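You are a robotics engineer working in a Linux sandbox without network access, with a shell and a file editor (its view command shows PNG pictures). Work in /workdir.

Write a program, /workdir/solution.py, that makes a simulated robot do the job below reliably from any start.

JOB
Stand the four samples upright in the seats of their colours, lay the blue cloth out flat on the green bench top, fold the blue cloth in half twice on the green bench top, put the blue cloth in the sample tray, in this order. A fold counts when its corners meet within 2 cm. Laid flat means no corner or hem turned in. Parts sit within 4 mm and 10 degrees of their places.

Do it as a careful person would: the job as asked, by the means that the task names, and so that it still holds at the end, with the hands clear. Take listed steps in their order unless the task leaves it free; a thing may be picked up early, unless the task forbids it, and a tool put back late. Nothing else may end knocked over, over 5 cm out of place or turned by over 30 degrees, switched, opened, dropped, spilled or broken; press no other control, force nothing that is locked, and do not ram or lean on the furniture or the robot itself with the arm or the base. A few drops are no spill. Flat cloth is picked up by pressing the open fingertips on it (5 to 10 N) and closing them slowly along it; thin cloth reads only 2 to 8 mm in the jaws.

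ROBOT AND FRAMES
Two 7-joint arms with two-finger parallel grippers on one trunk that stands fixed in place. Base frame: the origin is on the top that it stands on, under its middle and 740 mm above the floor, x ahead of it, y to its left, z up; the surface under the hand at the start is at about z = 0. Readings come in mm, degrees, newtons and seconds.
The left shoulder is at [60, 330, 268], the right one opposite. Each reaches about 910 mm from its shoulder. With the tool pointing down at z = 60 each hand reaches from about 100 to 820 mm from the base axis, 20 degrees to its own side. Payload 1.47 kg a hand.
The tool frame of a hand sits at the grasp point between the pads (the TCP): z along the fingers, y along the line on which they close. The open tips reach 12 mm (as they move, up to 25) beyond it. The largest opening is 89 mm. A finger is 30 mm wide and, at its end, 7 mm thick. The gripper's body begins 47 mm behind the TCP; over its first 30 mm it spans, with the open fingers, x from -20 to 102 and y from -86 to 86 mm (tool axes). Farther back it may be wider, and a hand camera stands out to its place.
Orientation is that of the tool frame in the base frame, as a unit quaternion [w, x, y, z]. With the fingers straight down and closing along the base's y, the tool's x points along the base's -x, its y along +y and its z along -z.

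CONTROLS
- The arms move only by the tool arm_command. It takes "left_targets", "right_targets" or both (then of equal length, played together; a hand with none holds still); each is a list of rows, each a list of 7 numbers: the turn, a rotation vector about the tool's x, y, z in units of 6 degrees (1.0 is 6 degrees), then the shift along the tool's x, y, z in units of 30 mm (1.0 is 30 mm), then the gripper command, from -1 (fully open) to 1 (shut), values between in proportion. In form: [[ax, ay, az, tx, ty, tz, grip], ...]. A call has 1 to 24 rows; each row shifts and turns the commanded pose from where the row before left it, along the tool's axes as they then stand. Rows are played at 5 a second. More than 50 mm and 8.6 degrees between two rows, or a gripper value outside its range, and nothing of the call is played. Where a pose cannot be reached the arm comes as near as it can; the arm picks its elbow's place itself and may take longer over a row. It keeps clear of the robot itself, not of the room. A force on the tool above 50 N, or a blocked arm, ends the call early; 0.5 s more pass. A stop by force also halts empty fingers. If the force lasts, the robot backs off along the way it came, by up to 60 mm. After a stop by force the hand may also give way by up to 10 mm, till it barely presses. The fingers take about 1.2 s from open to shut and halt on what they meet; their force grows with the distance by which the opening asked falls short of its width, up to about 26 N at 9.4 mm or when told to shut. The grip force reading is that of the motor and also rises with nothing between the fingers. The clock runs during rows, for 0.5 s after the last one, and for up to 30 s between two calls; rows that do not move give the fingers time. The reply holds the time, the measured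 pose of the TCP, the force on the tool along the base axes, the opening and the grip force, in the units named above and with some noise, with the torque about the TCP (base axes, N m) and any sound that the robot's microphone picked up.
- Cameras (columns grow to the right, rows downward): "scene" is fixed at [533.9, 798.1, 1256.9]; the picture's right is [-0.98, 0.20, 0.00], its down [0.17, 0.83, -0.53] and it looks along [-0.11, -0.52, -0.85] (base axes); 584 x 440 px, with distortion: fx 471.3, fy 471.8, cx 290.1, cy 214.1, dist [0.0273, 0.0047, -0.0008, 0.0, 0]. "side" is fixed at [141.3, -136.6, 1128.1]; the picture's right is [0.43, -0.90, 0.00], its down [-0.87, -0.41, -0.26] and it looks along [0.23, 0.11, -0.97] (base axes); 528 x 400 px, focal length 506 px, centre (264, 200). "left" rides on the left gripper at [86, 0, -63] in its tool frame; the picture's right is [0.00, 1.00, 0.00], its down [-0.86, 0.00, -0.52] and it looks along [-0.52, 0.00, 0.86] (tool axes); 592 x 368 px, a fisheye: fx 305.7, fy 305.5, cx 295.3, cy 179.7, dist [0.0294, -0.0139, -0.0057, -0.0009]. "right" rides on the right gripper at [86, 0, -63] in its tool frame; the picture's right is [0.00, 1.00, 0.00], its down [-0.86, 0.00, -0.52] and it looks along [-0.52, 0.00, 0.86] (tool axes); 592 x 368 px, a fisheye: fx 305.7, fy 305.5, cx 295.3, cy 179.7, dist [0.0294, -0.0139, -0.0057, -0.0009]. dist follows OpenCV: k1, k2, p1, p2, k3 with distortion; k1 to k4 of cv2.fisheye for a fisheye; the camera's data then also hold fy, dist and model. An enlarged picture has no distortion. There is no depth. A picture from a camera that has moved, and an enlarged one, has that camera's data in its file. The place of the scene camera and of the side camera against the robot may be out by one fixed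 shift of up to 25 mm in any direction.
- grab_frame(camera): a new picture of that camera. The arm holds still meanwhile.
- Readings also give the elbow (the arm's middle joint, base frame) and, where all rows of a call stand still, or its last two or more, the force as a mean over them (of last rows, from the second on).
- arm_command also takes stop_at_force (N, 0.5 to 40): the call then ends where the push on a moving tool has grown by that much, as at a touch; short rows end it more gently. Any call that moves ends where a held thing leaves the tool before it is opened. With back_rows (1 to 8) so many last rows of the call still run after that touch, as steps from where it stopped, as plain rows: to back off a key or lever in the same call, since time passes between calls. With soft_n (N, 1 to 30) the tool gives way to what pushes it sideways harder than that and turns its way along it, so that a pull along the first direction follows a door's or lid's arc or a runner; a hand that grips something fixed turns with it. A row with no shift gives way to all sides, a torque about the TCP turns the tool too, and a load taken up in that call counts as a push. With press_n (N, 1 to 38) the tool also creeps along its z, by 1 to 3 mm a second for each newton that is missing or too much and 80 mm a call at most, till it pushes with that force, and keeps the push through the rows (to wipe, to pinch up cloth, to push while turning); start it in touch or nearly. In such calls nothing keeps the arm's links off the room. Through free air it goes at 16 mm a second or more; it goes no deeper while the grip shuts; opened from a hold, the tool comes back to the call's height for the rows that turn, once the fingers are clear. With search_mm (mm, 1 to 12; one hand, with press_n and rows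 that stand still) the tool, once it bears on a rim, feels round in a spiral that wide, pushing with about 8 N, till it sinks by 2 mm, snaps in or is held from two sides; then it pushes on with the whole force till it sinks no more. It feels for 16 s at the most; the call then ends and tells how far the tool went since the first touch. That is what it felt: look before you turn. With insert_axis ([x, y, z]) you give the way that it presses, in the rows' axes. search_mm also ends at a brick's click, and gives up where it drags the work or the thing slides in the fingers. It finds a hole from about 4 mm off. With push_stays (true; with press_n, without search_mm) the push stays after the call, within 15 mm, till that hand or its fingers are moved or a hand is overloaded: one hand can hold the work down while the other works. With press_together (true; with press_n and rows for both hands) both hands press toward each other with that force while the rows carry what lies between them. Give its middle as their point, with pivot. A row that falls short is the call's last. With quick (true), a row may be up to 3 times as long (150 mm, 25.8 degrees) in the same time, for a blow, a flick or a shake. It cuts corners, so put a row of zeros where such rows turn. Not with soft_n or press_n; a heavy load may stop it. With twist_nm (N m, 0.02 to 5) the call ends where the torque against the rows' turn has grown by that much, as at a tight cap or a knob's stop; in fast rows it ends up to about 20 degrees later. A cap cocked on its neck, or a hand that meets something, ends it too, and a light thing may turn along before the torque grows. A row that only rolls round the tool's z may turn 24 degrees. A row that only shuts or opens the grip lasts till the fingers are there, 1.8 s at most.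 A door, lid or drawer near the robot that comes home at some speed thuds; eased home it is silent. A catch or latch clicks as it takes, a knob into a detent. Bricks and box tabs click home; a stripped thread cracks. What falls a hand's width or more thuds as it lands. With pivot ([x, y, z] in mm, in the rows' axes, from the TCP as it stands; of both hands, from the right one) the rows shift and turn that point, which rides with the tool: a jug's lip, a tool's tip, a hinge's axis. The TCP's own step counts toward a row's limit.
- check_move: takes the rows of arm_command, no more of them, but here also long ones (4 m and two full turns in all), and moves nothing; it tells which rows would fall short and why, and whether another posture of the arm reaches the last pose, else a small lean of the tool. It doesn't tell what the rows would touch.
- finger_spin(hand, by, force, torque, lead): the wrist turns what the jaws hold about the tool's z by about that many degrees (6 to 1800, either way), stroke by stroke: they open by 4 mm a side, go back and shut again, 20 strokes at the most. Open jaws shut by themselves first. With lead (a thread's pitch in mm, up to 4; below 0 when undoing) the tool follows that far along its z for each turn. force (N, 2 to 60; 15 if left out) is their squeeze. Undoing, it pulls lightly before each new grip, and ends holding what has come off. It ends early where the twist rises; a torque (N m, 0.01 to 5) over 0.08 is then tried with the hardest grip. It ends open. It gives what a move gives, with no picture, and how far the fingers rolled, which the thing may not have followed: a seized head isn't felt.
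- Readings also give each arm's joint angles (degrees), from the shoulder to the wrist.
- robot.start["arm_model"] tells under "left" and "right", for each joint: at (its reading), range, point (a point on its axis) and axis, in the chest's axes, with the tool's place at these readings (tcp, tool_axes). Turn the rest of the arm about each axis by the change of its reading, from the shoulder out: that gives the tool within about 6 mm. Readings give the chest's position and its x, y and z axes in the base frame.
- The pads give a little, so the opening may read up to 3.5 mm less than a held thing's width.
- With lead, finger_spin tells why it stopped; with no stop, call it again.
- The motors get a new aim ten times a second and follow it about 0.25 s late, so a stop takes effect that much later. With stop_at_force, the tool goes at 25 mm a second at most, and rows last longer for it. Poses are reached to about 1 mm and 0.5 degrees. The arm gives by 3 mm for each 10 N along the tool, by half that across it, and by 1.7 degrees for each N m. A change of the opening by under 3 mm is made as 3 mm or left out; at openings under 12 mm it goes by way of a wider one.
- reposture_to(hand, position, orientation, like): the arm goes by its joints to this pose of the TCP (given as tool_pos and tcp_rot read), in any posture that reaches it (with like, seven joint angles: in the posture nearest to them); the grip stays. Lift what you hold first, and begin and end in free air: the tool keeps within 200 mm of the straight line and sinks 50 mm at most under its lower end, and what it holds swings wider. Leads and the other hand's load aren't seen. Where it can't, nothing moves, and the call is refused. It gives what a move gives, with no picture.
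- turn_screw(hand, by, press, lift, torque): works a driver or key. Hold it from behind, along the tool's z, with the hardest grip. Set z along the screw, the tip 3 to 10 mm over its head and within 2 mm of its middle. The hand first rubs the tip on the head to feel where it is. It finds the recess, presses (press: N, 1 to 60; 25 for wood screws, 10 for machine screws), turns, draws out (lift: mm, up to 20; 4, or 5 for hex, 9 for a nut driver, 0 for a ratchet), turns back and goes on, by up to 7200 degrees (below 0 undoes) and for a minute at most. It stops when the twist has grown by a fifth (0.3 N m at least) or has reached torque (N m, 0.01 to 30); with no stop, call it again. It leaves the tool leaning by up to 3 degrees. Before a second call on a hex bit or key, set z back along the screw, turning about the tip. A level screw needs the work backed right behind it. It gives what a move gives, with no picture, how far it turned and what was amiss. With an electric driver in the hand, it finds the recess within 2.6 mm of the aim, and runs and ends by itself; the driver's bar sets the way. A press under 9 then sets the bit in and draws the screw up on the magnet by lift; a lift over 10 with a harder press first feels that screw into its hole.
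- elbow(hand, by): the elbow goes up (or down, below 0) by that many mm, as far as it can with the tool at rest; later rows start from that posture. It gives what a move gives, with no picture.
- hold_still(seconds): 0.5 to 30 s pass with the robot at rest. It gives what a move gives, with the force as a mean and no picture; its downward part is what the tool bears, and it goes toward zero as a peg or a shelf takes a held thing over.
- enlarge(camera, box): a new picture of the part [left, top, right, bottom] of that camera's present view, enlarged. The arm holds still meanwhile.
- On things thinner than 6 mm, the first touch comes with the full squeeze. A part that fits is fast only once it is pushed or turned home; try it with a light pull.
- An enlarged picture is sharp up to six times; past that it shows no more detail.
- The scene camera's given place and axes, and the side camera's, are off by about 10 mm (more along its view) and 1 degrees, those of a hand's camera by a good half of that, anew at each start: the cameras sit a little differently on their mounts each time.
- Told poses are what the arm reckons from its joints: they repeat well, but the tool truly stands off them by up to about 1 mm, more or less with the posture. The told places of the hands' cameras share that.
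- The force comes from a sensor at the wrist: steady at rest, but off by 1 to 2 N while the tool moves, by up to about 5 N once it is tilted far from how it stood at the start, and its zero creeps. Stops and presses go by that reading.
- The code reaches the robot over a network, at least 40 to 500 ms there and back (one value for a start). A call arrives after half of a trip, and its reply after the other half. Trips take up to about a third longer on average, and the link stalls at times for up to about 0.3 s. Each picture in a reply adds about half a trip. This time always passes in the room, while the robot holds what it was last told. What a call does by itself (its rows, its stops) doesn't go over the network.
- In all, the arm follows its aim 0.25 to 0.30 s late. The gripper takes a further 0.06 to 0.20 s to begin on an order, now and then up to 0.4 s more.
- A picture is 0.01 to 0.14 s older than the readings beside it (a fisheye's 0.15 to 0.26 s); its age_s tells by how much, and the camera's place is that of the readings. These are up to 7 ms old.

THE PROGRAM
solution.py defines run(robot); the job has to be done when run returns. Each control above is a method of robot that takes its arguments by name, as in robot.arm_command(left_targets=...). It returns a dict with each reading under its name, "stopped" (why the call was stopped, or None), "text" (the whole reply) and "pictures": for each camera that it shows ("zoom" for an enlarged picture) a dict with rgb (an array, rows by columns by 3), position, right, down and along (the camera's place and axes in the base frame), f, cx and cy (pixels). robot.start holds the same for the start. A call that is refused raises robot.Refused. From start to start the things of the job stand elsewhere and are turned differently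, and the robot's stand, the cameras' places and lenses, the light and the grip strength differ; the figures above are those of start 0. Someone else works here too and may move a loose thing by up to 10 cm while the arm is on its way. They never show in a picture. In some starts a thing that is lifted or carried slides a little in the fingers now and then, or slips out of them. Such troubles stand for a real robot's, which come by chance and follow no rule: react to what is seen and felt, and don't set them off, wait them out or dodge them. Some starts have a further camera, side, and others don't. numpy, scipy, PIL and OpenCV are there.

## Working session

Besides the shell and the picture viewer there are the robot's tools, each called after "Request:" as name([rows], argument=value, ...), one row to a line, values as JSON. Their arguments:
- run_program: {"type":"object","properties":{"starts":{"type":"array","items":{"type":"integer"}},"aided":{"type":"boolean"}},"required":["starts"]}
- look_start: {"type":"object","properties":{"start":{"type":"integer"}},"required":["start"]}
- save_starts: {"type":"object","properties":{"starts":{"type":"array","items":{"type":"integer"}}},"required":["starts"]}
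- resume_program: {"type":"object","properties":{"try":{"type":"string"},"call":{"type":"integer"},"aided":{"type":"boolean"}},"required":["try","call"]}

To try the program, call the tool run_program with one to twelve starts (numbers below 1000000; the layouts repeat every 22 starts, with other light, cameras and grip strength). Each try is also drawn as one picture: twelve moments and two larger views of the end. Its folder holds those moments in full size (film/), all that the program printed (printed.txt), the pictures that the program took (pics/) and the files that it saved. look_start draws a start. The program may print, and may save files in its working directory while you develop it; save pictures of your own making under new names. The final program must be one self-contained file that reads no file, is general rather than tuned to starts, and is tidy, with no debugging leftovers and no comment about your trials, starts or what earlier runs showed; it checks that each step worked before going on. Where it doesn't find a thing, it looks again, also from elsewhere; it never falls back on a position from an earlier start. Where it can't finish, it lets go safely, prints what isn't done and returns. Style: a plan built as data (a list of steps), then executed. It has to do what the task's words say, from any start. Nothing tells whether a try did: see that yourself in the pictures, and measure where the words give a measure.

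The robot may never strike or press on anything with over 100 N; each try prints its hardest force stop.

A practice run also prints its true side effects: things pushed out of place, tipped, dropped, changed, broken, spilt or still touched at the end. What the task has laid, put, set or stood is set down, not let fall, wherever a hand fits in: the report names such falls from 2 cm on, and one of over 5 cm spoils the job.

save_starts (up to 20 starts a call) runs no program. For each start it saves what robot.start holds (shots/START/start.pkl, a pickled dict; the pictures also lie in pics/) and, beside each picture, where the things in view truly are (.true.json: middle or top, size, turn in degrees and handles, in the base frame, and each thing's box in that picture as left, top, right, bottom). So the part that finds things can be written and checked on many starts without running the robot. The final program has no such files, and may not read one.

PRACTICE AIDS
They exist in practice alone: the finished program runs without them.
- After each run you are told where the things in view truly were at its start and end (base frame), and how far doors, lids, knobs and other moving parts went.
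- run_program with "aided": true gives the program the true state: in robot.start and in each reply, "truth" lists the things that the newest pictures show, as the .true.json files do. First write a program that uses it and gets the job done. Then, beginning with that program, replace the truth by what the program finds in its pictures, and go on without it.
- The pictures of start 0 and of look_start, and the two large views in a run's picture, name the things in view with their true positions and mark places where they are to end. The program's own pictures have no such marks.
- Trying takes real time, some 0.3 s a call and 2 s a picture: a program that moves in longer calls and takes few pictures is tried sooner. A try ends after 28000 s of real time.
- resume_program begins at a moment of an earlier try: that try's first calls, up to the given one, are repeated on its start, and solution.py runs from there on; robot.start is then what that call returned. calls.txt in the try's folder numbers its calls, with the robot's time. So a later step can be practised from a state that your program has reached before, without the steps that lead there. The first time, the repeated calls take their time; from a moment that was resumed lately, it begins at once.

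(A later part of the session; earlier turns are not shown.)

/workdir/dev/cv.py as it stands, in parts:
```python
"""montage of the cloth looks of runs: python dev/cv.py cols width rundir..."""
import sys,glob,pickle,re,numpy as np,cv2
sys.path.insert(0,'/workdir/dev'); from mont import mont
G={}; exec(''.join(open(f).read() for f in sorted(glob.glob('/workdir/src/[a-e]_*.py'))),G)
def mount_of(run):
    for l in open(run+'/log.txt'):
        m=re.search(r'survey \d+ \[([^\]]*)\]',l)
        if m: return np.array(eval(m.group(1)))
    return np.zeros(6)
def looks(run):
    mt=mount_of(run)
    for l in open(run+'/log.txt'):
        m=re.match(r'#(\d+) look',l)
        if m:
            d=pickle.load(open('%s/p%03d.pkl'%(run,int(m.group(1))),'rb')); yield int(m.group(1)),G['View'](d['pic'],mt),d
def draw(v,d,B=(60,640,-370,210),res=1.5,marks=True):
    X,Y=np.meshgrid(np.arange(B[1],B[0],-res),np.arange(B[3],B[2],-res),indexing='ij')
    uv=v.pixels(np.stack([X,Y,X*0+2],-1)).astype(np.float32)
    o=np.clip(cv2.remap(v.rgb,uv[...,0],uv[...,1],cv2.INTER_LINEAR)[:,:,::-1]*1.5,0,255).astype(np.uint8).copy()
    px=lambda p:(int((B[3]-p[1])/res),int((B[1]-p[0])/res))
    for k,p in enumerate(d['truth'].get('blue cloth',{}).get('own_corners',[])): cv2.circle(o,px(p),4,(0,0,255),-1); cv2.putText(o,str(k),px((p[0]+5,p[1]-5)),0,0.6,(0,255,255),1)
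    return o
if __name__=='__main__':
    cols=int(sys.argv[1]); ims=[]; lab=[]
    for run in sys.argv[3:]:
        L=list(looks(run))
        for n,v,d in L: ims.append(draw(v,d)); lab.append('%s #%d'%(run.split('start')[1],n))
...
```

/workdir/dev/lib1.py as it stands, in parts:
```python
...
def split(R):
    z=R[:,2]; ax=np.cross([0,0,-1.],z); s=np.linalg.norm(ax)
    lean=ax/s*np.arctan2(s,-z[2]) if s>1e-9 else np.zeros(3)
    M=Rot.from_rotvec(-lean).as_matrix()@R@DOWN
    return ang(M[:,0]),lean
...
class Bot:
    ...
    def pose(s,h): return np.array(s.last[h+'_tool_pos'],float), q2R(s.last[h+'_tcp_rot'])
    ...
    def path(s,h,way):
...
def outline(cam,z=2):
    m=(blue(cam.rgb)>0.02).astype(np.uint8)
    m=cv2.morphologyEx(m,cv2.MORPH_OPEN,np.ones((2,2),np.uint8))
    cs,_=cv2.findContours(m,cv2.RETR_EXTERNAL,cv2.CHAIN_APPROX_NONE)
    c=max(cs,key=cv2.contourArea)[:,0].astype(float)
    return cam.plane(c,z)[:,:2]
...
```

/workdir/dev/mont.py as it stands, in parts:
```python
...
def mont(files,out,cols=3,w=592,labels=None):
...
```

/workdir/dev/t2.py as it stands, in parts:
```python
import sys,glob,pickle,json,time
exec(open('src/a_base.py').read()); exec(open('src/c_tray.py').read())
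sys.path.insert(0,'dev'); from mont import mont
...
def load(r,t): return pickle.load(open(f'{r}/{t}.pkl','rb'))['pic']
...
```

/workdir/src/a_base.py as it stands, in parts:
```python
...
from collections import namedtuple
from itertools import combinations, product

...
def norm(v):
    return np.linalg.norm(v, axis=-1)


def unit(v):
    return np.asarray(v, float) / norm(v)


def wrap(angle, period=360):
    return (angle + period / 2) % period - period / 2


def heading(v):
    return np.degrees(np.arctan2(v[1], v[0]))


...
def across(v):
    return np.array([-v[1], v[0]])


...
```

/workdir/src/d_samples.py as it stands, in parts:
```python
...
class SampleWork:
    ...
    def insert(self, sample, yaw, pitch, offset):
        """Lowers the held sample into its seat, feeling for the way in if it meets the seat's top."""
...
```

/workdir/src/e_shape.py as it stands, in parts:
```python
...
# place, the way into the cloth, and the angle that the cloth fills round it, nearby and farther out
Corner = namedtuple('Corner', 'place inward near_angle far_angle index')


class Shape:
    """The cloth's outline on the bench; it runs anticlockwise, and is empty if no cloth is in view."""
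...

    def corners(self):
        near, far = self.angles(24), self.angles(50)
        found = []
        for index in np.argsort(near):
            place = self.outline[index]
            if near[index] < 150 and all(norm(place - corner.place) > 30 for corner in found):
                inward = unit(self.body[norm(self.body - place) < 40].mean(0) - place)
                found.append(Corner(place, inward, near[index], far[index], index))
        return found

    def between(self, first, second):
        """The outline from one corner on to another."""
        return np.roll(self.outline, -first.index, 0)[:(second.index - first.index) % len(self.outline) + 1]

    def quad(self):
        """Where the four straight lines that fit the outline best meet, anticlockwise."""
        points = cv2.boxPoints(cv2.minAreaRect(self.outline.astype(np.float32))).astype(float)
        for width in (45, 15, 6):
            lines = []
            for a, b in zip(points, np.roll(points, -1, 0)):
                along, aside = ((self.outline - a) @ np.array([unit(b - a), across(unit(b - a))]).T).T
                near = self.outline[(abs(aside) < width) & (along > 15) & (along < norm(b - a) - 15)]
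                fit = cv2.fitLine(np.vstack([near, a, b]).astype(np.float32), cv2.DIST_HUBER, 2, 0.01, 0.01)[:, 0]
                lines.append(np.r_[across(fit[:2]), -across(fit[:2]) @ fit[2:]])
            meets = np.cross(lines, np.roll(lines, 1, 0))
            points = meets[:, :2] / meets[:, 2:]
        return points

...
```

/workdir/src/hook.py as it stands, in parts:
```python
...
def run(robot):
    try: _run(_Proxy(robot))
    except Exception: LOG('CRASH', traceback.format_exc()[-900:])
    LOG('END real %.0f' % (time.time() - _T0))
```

Request:
run_program(starts=[5,11,2,20], aided=true)

```text
start 5: the program ran to its end; ended at 305 s after 129 calls; force stops 0; side effects: none; picture: runs/039_start5/film.png
truly, at the start (base frame, mm): green handle middle [285.0, 641.0, 30.0], turned -19.0 degrees; red runner middle [249.0, 553.0, 20.0], turned -19.0 degrees; brass ferrule middle [163.0, 578.0, 27.0], turned -19.0 degrees; black end cap middle [198.0, 666.0, 16.0], turned -19.0 degrees; blue cloth middle [185.0, -172.0, 26.0], its own corners [[196.0, -171.0, 1.0], [189.0, -288.0, 7.0], [232.0, -222.0, 52.0], [94.0, -61.0, 2.0]], 20% lying open; green bench top top [345.0, 195.0, 0.0], turned -90.0 degrees; sample tray top [228.0, 629.0, 4.0], turned -19.0 degrees; sample tray middle [218.0, 601.0, 14.0], turned -19.0 degrees
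truly, at the end (base frame, mm): green handle middle [285.0, 641.0, 30.0], turned -19.0 degrees; red runner middle [249.0, 553.0, 20.0], turned -19.0 degrees; brass ferrule middle [163.0, 578.0, 27.0], turned -19.0 degrees; black end cap middle [198.0, 666.0, 16.0], turned -19.0 degrees; blue cloth middle [529.0, -90.0, 4.0], its own corners [[345.0, -26.0, 17.0], [558.0, 150.0, 1.0], [493.0, -153.0, 1.0], [536.0, -325.0, 15.0]], 68% lying open; green bench top top [345.0, 195.0, 0.0], turned -90.0 degrees; sample tray top [228.0, 629.0, 4.0], turned -19.0 degrees

start 11: the program ran to its end; ended at 261 s after 128 calls; force stops 0; side effects: none; picture: runs/039_start11/film.png
truly, at the start (base frame, mm): green handle middle [219.0, 400.0, 30.0], turned -175.0 degrees; red runner middle [215.0, 495.0, 20.0], turned -175.0 degrees; brass ferrule middle [304.0, 508.0, 27.0], turned -175.0 degrees; black end cap middle [308.0, 413.0, 16.0], turned -175.0 degrees; blue cloth middle [58.0, -173.0, 23.0], its own corners [[52.0, -179.0, 1.0], [114.0, -257.0, 28.0], [100.0, -235.0, 47.0], [-75.0, -101.0, 1.0]], 24% lying open; green bench top top [295.0, 145.0, 0.0], turned -90.0 degrees; sample tray top [266.0, 434.0, 4.0], turned -175.0 degrees; sample tray middle [263.0, 464.0, 14.0], turned -175.0 degrees
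truly, at the end (base frame, mm): green handle middle [219.0, 400.0, 30.0], turned -175.0 degrees; red runner middle [215.0, 495.0, 20.0], turned -175.0 degrees; brass ferrule middle [304.0, 508.0, 27.0], turned -175.0 degrees; black end cap middle [308.0, 413.0, 16.0], turned -175.0 degrees; blue cloth middle [394.0, -147.0, 10.0], its own corners [[226.0, -23.0, 1.0], [306.0, -77.0, 2.0], [524.0, -264.0, 6.0], [415.0, -91.0, 22.0]], 36% lying open; green bench top top [295.0, 145.0, 0.0], turned -90.0 degrees; sample tray top [266.0, 434.0, 4.0], turned -175.0 degrees

start 2: the program ran to its end; ended at 274 s after 130 calls; force stops 0; side effects: none; picture: runs/039_start2/film.png
truly, at the start (base frame, mm): green handle middle [154.0, 689.0, 30.0], turned 38.0 degrees; red runner middle [209.0, 612.0, 20.0], turned 38.0 degrees; brass ferrule middle [141.0, 552.0, 27.0], turned 38.0 degrees; black end cap middle [86.0, 630.0, 16.0], turned 38.0 degrees; blue cloth middle [229.0, -89.0, 20.0], its own corners [[209.0, -85.0, 1.0], [250.0, -206.0, 5.0], [254.0, -166.0, 41.0], [125.0, 22.0, 2.0]], 26% lying open; green bench top top [345.0, 245.0, 0.0], turned -90.0 degrees; sample tray top [133.0, 635.0, 4.0], turned 38.0 degrees; sample tray middle [152.0, 611.0, 14.0], turned 38.0 degrees
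truly, at the end (base frame, mm): green handle middle [154.0, 689.0, 30.0], turned 38.0 degrees; red runner middle [209.0, 612.0, 20.0], turned 38.0 degrees; brass ferrule middle [141.0, 552.0, 27.0], turned 38.0 degrees; black end cap middle [86.0, 630.0, 16.0], turned 38.0 degrees; blue cloth middle [384.0, -141.0, 6.0], its own corners [[434.0, -185.0, 1.0], [558.0, -305.0, 1.0], [460.0, 69.0, 1.0], [175.0, -28.0, 1.0]], 73% lying open; green bench top top [345.0, 245.0, 0.0], turned -90.0 degrees; sample tray top [133.0, 635.0, 4.0], turned 38.0 degrees

start 20: the program ran to its end; ended at 278 s after 122 calls; force stops 0; side effects: none; picture: runs/039_start20/film.png
truly, at the start (base frame, mm): green handle middle [385.0, 370.0, 30.0], turned -76.0 degrees; red runner middle [292.0, 351.0, 20.0], turned -76.0 degrees; brass ferrule middle [265.0, 437.0, 27.0], turned -76.0 degrees; black end cap middle [358.0, 456.0, 16.0], turned -76.0 degrees; blue cloth middle [174.0, -207.0, 25.0], its own corners [[166.0, -215.0, 1.0], [244.0, -291.0, 18.0], [228.0, -221.0, 85.0], [31.0, -154.0, 1.0]], 22% lying open; green bench top top [345.0, 95.0, 0.0], turned -90.0 degrees; sample tray top [344.0, 411.0, 4.0], turned -76.0 degrees; sample tray middle [315.0, 404.0, 14.0], turned -76.0 degrees
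truly, at the end (base frame, mm): green handle middle [385.0, 370.0, 30.0], turned -76.0 degrees; red runner middle [292.0, 351.0, 20.0], turned -76.0 degrees; brass ferrule middle [265.0, 437.0, 27.0], turned -76.0 degrees; black end cap middle [358.0, 456.0, 16.0], turned -76.0 degrees; blue cloth middle [401.0, -181.0, 11.0], its own corners [[458.0, -64.0, 2.0], [526.0, -218.0, 18.0], [345.0, -107.0, 33.0], [217.0, -104.0, 1.0]], 46% lying open; green bench top top [345.0, 95.0, 0.0], turned -90.0 degrees; sample tray top [344.0, 411.0, 4.0], turned -76.0 degrees
```

```bash
cd /workdir; cat > dev/cl.sh <<'E'
for r in "$@"; do echo "== $r"; grep -vE '^#[0-9]+ (outline|ends|sample|survey|grip|hover|seat|gripped|lowered|  off) ' $r/log.txt | sed -E 's/\(\(\(.*\)\),/(/; s/; the commanded pose.*//; s/stopped in //' | cut -c1-${W:-200}; done
E
python dev/cv.py 7 280 runs/039_*; sh dev/cl.sh runs/039_*
```

```text
== runs/039_start11
#22 look 0.23 (0.24,65.0)
#27 pinched t56 ([89,-116,26],[2,0,5],0.80)
#34 pinched t66 ([83,-114,26],[1,1,4],1.60)
#36 dragged t75 ([536,-284,31],[0,0,0],1.60)
#43 look 0.28 (0.27,48.0)
#43 DRAG 298 2@2
#48 pinched t97 ([382,-94,26],[0,1,4],0.00)
#55 pinched t107 ([384,-100,26],[0,1,5],0.00)
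#62 pinched t117 ([385,-106,26],[0,2,5],1.30)
#64 dragged t126 ([537,-284,31],[-1,0,3],0.80)
#71 look 0.30 (0.30,36.0)
#71 ENDS 399 0@0 2@44
#76 pinched t148 ([240,-72,25],[0,1,5],1.30) ([508,-252,28],[2,-1,6],5.2)
#78 laid t157 ([550,123,29],[0,0,0],0.80) ([552,-201,32],[-1,0,4],2.1)
#85 look 0.29 (0.28,46.0)
#85 DRAG 327 1@2
#90 pinched t177 ([286,-170,27],[-4,-1,15],6.0)
#92 dragged t187 ([535,-285,31],[0,0,2],2.1)
#99 look 0.77 (0.73,31.0)
#99 ENDS 468 3@2 1@22
#104 pinched t210 ([239,-5,25],[-1,1,5],2.1) ([528,-264,26],[1,-1,5],2.1)
#106 stretched t215 ([368,144,409],[0,-3,0],2.1) ([370,-292,410],[0,2,0],2.1)
#107 laid t220 ([552,120,30],[0,-2,0],2.1) ([550,-313,30],[0,2,1],2.1)
#114 look 0.65 (0.63,21.0)
#114 DRAG 366 2@5
#119 pinched t241 ([380,-67,27],[-1,1,6],2.3)
#121 dragged t250 ([534,-284,30],[0,0,2],2.1)
#128 look 0.37 (0.36,38.0)
#128 END real 773
== runs/039_start2
#22 look 0.25 (0.26,63.0)
#27 pinched t59 ([265,-56,28],[1,-2,7],8.2)
#29 dragged t68 ([532,-287,29],[0,0,1],2.0)
#36 look 0.23 (0.23,54.0)
#36 DRAG 239 3@2
#41 pinched t91 ([423,-155,27],[-2,1,6],0.70)
#48 pinched t101 ([429,-160,27],[0,0,5],2.4)
#50 dragged t110 ([536,-284,31],[0,0,0],2.4)
#57 look 0.48 (0.46,45.0)
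#57 ENDS 391 0@4 2@99
#62 pinched t132 ([321,-38,26],[-1,2,5],0.00) ([507,-291,26],[0,-2,5],2.0)
#69 pinched t142 ([323,-45,27],[0,1,4],0.00)
#76 pinched t152 ([325,-50,27],[-1,2,7],5.4)
#77   STOPPED row 3 (left hand): the held thing left the tool
#79 laid t161 ([550,120,30],[0,0,0],0.00) ([551,-183,29],[0,0,0],2.0)
#86 look 0.33 (0.32,51.0)
#86 DRAG 368 0@6
#91 pinched t183 ([231,-175,27],[0,0,3],1.40)
#93 dragged t192 ([536,-286,32],[0,0,0],0.00)
#100 look 0.32 (0.31,51.0)
#100 ENDS 356 0@5 2@56
#105 pinched t215 ([527,-187,30],[1,0,7],3.7) ([244,-180,27],[0,1,6],1.70)
#107 stretched t222 ([370,116,406],[-1,-3,0],4.1) ([370,-255,408],[0,2,-1],1.70)
#108 laid t228 ([259,118,32],[0,-2,4],4.1) ([255,-245,30],[0,2,0],1.70)
#116 look 0.50 (0.49,32.0)
#116 DRAG 326 1@2
#121 pinched t253 ([440,-87,26],[2,-1,5],2.0)
#123 dragged t263 ([534,-285,30],[0,0,0],2.0)
#130 look 0.77 (0.73,34.0)
#130 END real 862
== runs/039_start20
#22 look 0.22 (0.22,85.0)
#27 pinched t64 ([214,-178,27],[1,-1,4],2.0)
#29 dragged t74 ([536,-284,30],[0,-1,1],2.0)
#36 look 0.34 (0.33,43.0)
#36 DRAG 259 3@2
#41 pinched t99 ([408,-138,26],[0,1,4],2.0)
#43 dragged t109 ([537,-285,31],[0,0,0],2.0)
#50 look 0.54 (0.52,46.0)
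#50 ENDS 389 0@37 3@35
#55 pinched t134 ([312,-41,27],[-1,0,6],2.0) ([529,-269,26],[1,-1,6],6.9)
#57 stretched t140 ([370,105,408],[0,-2,0],2.0) ([370,-246,408],[0,2,0],2.4)
#58 laid t144 ([550,124,31],[-1,-2,1],2.0) ([549,-226,29],[0,2,1],2.4)
#65 look 0.58 (0.55,38.0)
#65 EDGE 23.7 368 13.2 3@6 0@70
#70 pinched t169 ([589,91,28],[1,1,6],6.0) ([541,-220,26],[1,-1,6],2.8)
#72 stretched t175 ([368,101,407],[0,-2,0],2.4) ([371,-242,408],[0,2,0],2.8)
#73 laid t180 ([551,122,31],[0,-1,1],2.4) ([549,-217,30],[0,1,1],2.8)
#80 look 0.76 (0.72,30.0)
#80 ENDS 425 2@1 0@59
#85 pinched t204 ([543,104,26],[1,1,5],2.4) ([345,-182,26],[-1,-1,6],0.00)
#92 pinched t216 ([350,-178,26],[-1,-1,5],0.00)
#99 pinched t227 ([355,-176,26],[0,-1,3],0.00)
#108 look 0.75 (0.71,29.0)
#108 DRAG 394 1@52
#113 pinched t256 ([406,83,26],[-2,0,7],2.0)
#115 dragged t265 ([535,-285,30],[1,0,0],2.0)
#122 look 0.47 (0.46,44.0)
#122 END real 827
== runs/039_start5
#22 look 0.20 (0.20,67.0)
#27 pinched t68 ([200,-147,28],[1,-1,6],2.1)
#29 dragged t77 ([536,-284,30],[0,0,0],2.1)
#36 look 0.31 (0.32,40.0)
#36 EDGE 19.1 292 9.4 2@23 0@92
#41 pinched t104 ([374,-92,26],[-1,1,5],0.00) ([499,-303,28],[1,1,6],6.9)
#48 pinched t116 ([374,-98,26],[-1,1,6],0.00)
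#55 pinched t128 ([374,-104,26],[0,1,5],0.00)
#64 look 0.31 (0.31,39.0)
#64 DRAG 344 0@32
#69 pinched t158 ([290,-112,27],[-2,0,6],3.3)
#71 dragged t168 ([534,-285,31],[0,0,0],1.50)
#78 look 0.34 (0.34,61.0)
#78 ENDS 357 2@2 1@94
#83 pinched t195 ([266,-110,26],[-2,0,6],0.00) ([495,-264,26],[1,0,4],2.1)
#90 pinched t207 ([271,-113,26],[-2,1,6],1.50)
#92 stretched t214 ([370,101,409],[0,-2,0],1.50) ([370,-242,408],[0,2,0],2.4)
#93 laid t219 ([551,117,30],[-1,-1,0],1.50) ([550,-218,30],[0,2,0],2.1)
#100 look 0.50 (0.49,37.0)
#100 DRAG 362 3@1
#105 pinched t244 ([359,26,26],[-2,1,6],2.1)
#107 dragged t254 ([533,-287,31],[0,1,0],2.1)
#114 look 0.71 (0.69,34.0)
#114 ENDS 436 1@5 3@23
#119 pinched t281 ([257,-14,26],[-2,0,4],2.1) ([520,-259,27],[1,0,6],7.5)
#121 stretched t288 ([370,148,410],[0,-3,0],2.1) ([369,-288,409],[0,3,0],2.1)
#122 laid t293 ([550,120,30],[0,-3,0],2.1) ([551,-312,31],[0,3,1],2.1)
#129 look 0.71 (0.68,23.0)
#129 END real 1013
```

View /workdir/v/m.png

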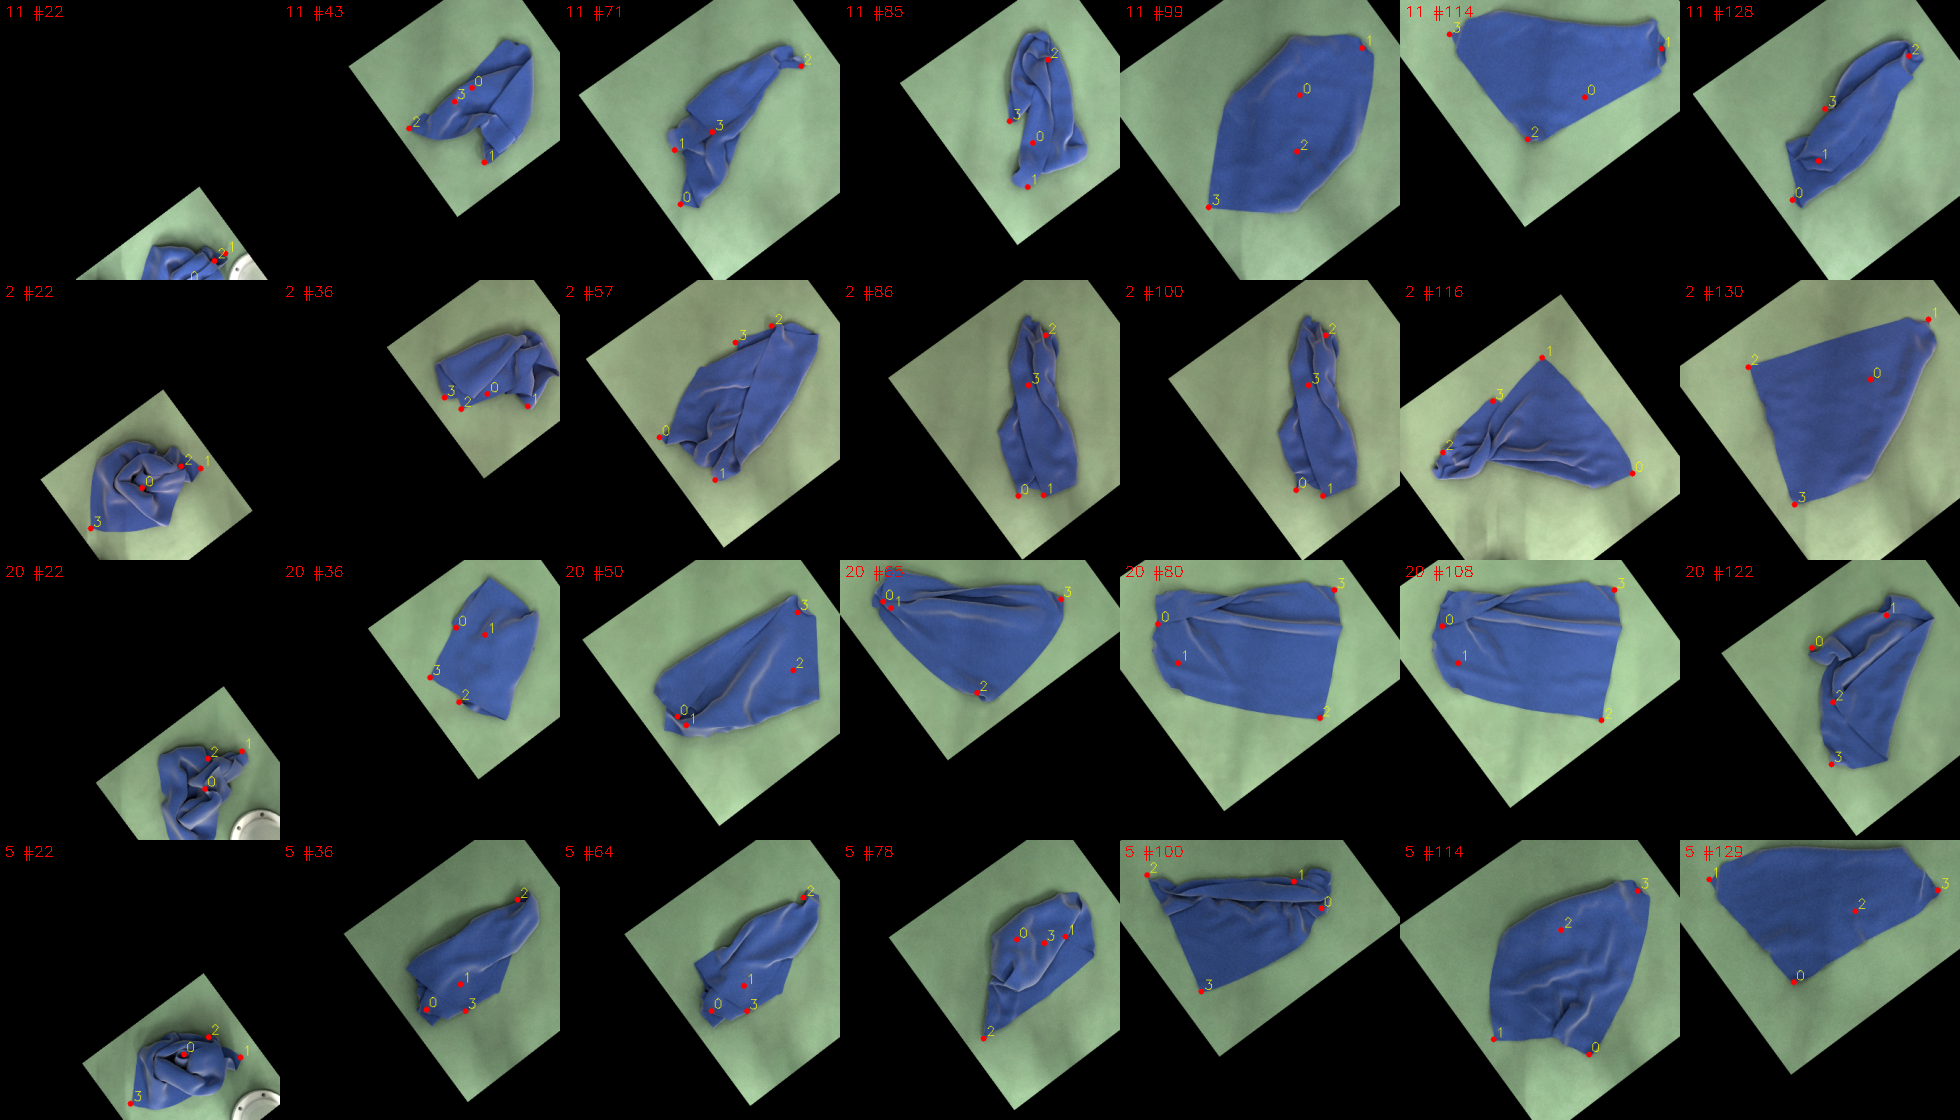

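```bash
cd /workdir && python - <<'E'
s=open('src/e_shape.py').read()
a=s.index('    def between('); b=s.index('    def quad(')
s=s[:a]+'''    def straight_run(self, corner, sense):
        """The outline from a corner on, forward or back, as far as it runs straight."""
        points = np.roll(self.outline, -corner.index, 0)[sense * np.arange(len(self.outline) // 2)]
        for end in range(10, len(points), 2):
            bow = abs((points[:end] - points[0]) @ across(unit(points[end] - points[0])))
            if bow.max() > 5 + 0.025 * norm(points[end] - points[0]):
                return points[:max(bow.argmax(), end - 25) + 1]
        return points

    def hems(self):
        """The straight edges that begin at what looks like one of the cloth's own corners."""
        runs = {corner.index: [self.straight_run(corner, sense) for sense in (1, -1)] for corner in self.corners
                if 85 < corner.near_angle < 120 and 78 < corner.far_angle < 112}
        runs = {index: pair for index, pair in runs.items() if min(norm(run[-1] - run[0]) for run in pair) > 60}
        return [Hem(run[::sense], norm(run[-1] - run[0]), self.outline[index],
                    any(norm(self.outline[other] - run[-1]) < 15 for other in runs))
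                for index, pair in runs.items() for run, sense in zip(pair, (1, -1))]

'''+s[b:]
s=s.replace("    def corners(self):\n","    @cached_property\n    def corners(self):\n")
s=s.replace("far_angle index')\n","far_angle index')\n# its points, anticlockwise, its length, the corner that it begins at, and whether it ends at one too\nHem = namedtuple('Hem', 'points length corner whole')\n")
open('src/e_shape.py','w').write(s)
s=open('src/a_base.py').read()
s=s.replace('from itertools','from functools import cached_property\nfrom itertools',1); open('src/a_base.py','w').write(s)
s=open('dev/cv.py').read()
s=s.replace("    return o\n","""    if marks:
        S=G['Shape'](v)
        for c in S.corners: cv2.putText(o,'%d/%d'%(c.near_angle,c.far_angle),px(c.place+[-12,25]),0,0.4,(255,255,255),1)
        for h in S.hems():
            if h.length>150:
                cv2.line(o,px(h.points[0]),px(h.points[-1]),(0,255,0) if h.whole else (0,160,255),2); cv2.putText(o,'%d'%h.length,px(h.points.mean(0)),0,0.55,(0,0,0),2)
    return o
""").replace("B=(60,640,-370,210)","B=(120,660,-350,190)").replace("res=1.5","res=1.6")
s=s.replace("L=list(looks(run))","L=list(looks(run))[int(os.environ.get('SKIP',1)):]").replace("import sys,","import os,sys,")
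open('dev/cv.py','w').write(s)
E
python dev/cv.py 6 330 runs/039_*
```

```text
(no output)
```

View /workdir/v/m.png

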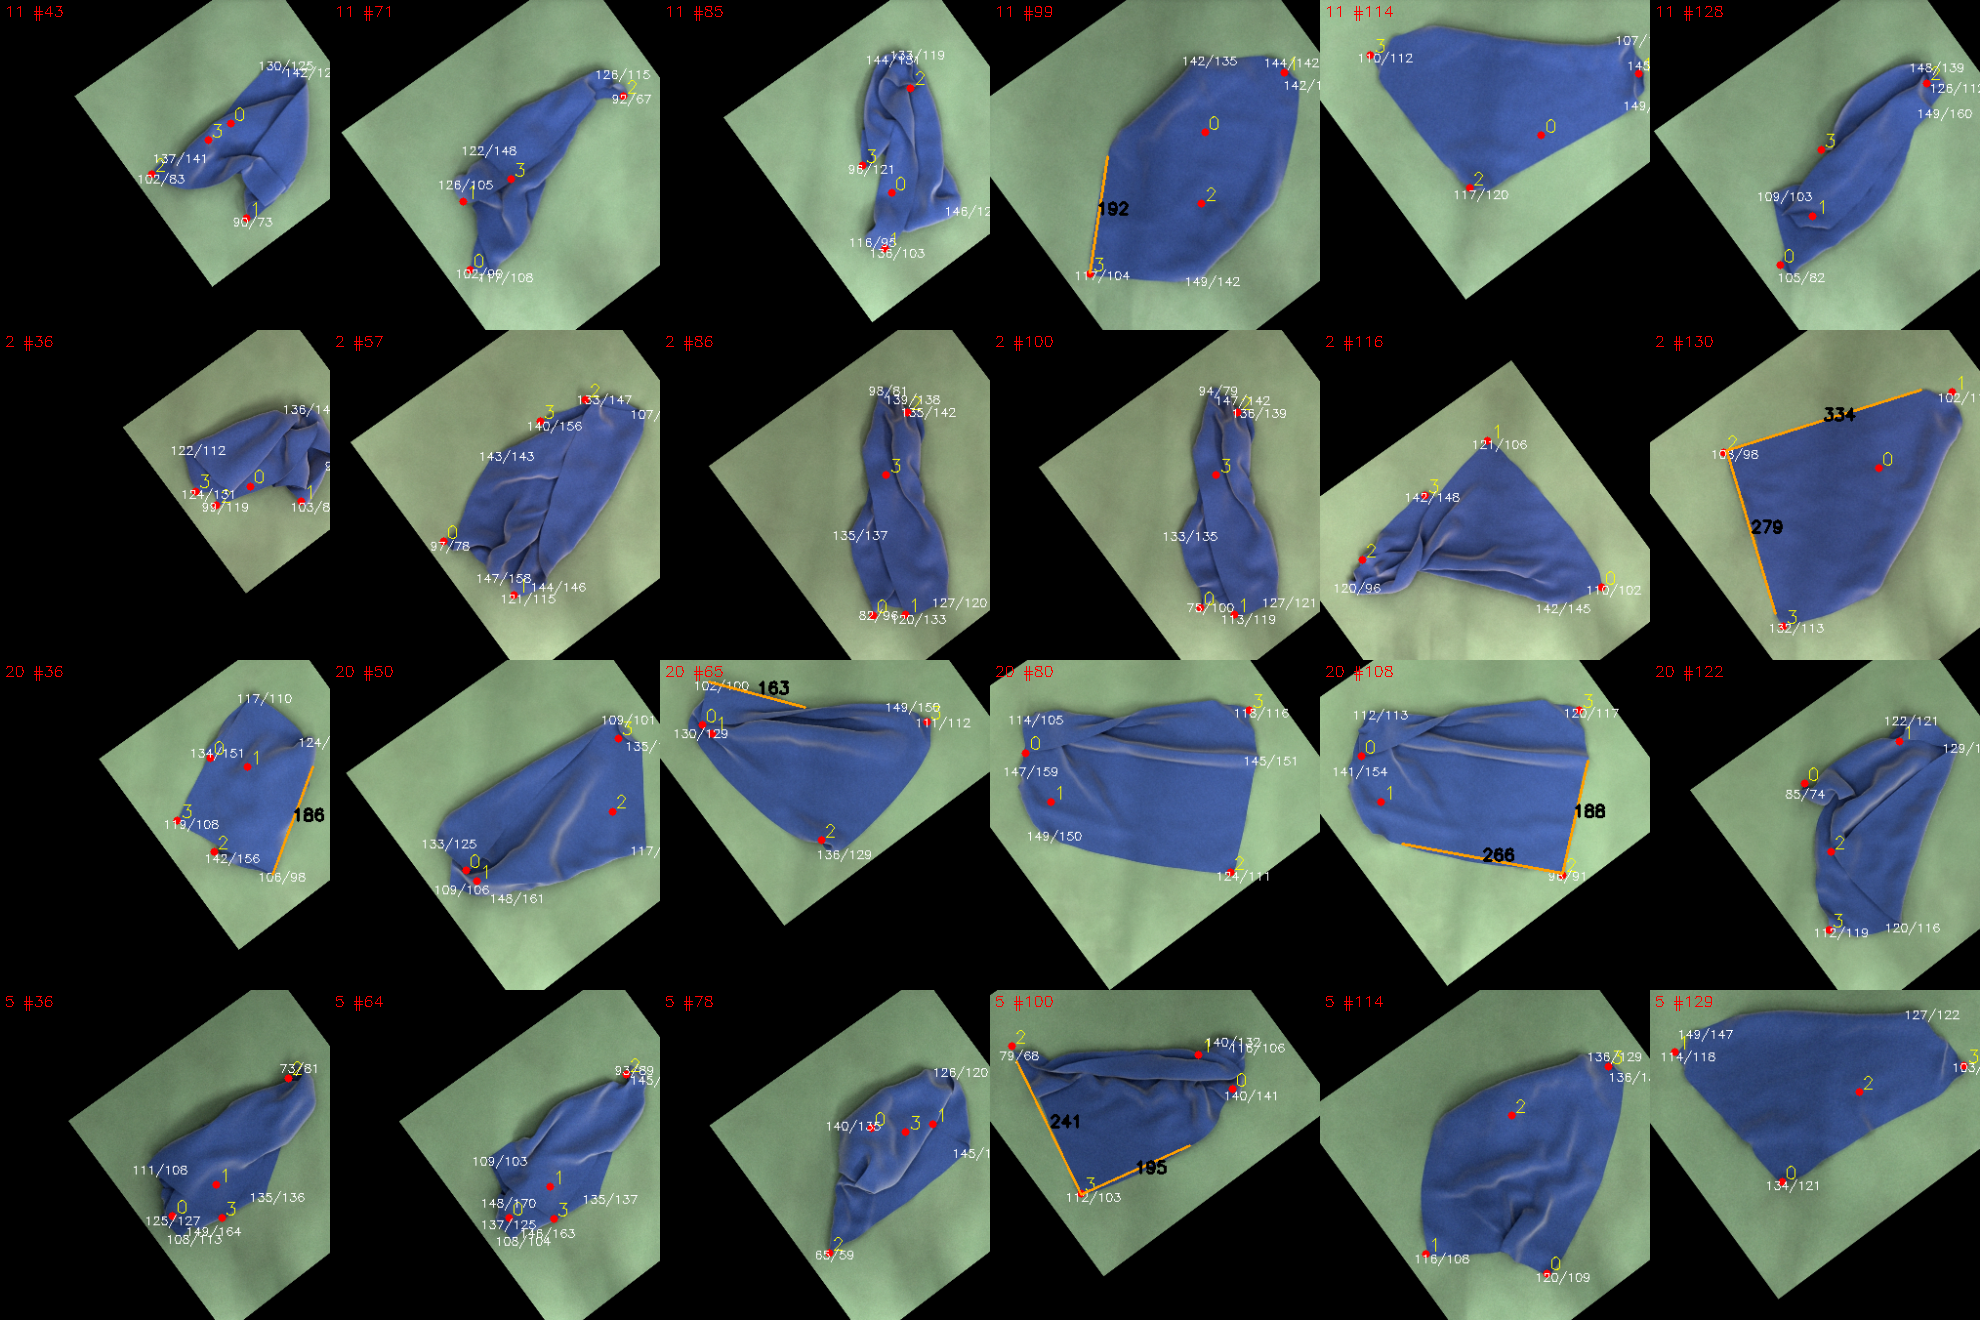

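```bash
cd /workdir && cat > dev/tip.py <<'E'
import sys; sys.path.insert(0,'/workdir/dev'); from cv import *
ims=[];lab=[]
for a in sys.argv[3:]:
    run,n,ks=a.split(':'); run='runs/'+run
    d=pickle.load(open('%s/p%03d.pkl'%(run,int(n)),'rb')); v=G['View'](d['pic'],mount_of(run))
    for k in ks:
        c=d['truth']['blue cloth']['own_corners'][int(k)]; h=45
        o=draw(v,{'truth':{}},(c[0]-h,c[0]+h,c[1]-h,c[1]+h),0.3,False); cv2.circle(o,(150,150),3,(0,0,255),1); ims.append(o); lab.append('%s#%s c%s z%d'%(run.split('start')[1],n,k,c[2]))
mont(ims,'/workdir/v/m.png',int(sys.argv[1]),int(sys.argv[2]),lab)
E
python dev/tip.py 6 260 039_start20:80:2 039_start20:108:2 039_start20:65:2 039_start5:129:0 039_start2:130:23 039_start11:114:2 039_start11:99:3 039_start5:114:01 039_start2:116:1 039_start5:100:3
```

```text
(no output)
```

View /workdir/v/m.png

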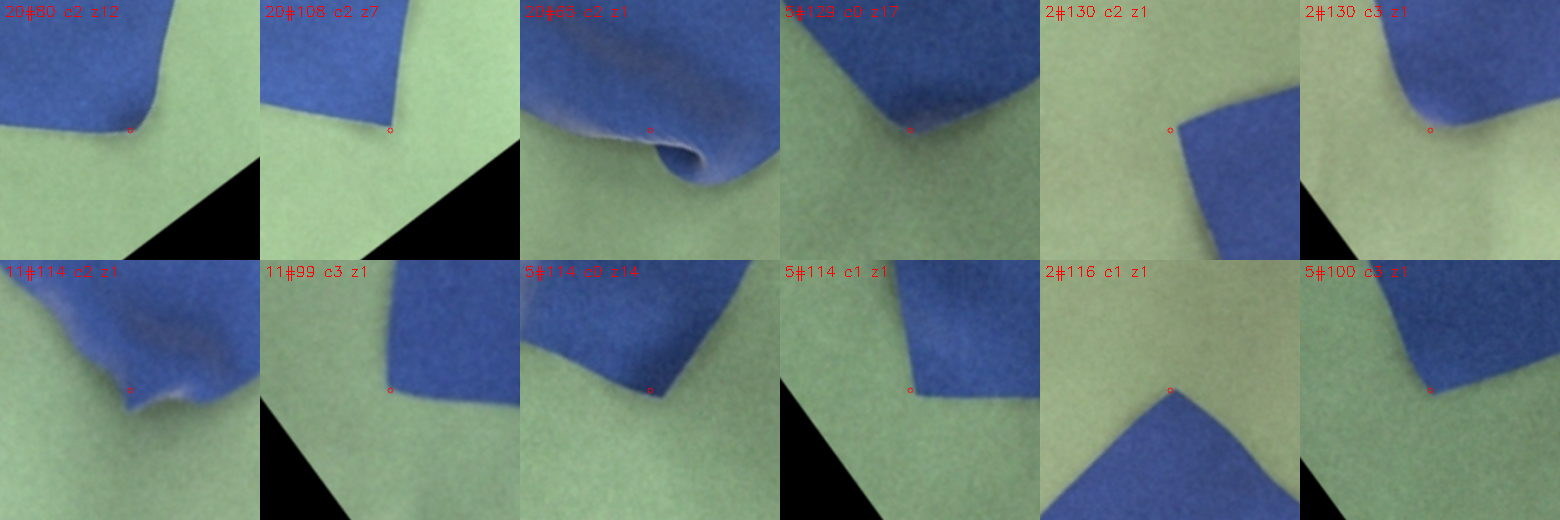

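```bash
cd /workdir && python - <<'E'
s=open('src/e_shape.py').read()
a=s.index('    def straight_run('); b=s.index('    def quad(')
s=s[:a]+'''    def straight_run(self, corner, sense):
        """The outline from just past a corner on, forward or back, as far as it runs straight."""
        points = np.roll(self.outline, -corner.index, 0)[sense * np.arange(len(self.outline) // 2)]
        points = points[np.argmax(norm(points - corner.place) > 22):]
        for end in range(10, len(points), 2):
            bow = abs((points[:end] - points[0]) @ across(unit(points[end] - points[0])))
            if bow.max() > 5 + 0.025 * norm(points[end] - points[0]):
                return points[:max(bow.argmax(), end - 25) + 1]
        return points

    def hems(self):
        """The straight edges that begin at what looks like one of the cloth's own corners."""
        square = []
        for corner in self.corners:
            runs = [self.straight_run(corner, sense) for sense in (1, -1)]
            if min(norm(run[-1] - run[0]) for run in runs) > 50:
                ways = [unit(run[:70][-1] - run[0]) for run in runs]
                if abs(wrap(heading(ways[1]) - heading(ways[0]) - 92)) < 17:
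                    tip = runs[0][0] + ways[0] * np.linalg.solve(np.transpose(ways), runs[1][0] - runs[0][0])[0]
                    square.append((tip, runs))
        hems = []
        for tip, runs in square:
            for run, sense in zip(runs, (1, -1)):
                others = [other for other, _ in square if norm(other - run[-1]) < 35]
                ends = [tip, others[0] if others else run[-1]]
                hems.append(Hem(ends[::sense], run, norm(ends[1] - tip), [True, bool(others)][::sense]))
        return hems

'''+s[b:]
s=s.replace("# its points, anticlockwise, its length, the corner that it begins at, and whether it ends at one too\nHem = namedtuple('Hem', 'points length corner whole')","# its ends, anticlockwise, the outline along it, its length, and which of its ends are corners\nHem = namedtuple('Hem', 'ends points length cornered')")
open('src/e_shape.py','w').write(s)
s=open('dev/cv.py').read()
s=s.replace("px(h.points[0]),px(h.points[-1]),(0,255,0) if h.whole","px(h.ends[0]),px(h.ends[1]),(0,255,0) if all(h.cornered)").replace("        for c in S.corners: cv2.putText(o,'%d/%d'%(c.near_angle,c.far_angle),px(c.place+[-12,25]),0,0.4,(255,255,255),1)\n","")
open('dev/cv.py','w').write(s)
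E
python dev/cv.py 6 270 runs/039_*
```

```text
(no output)
```

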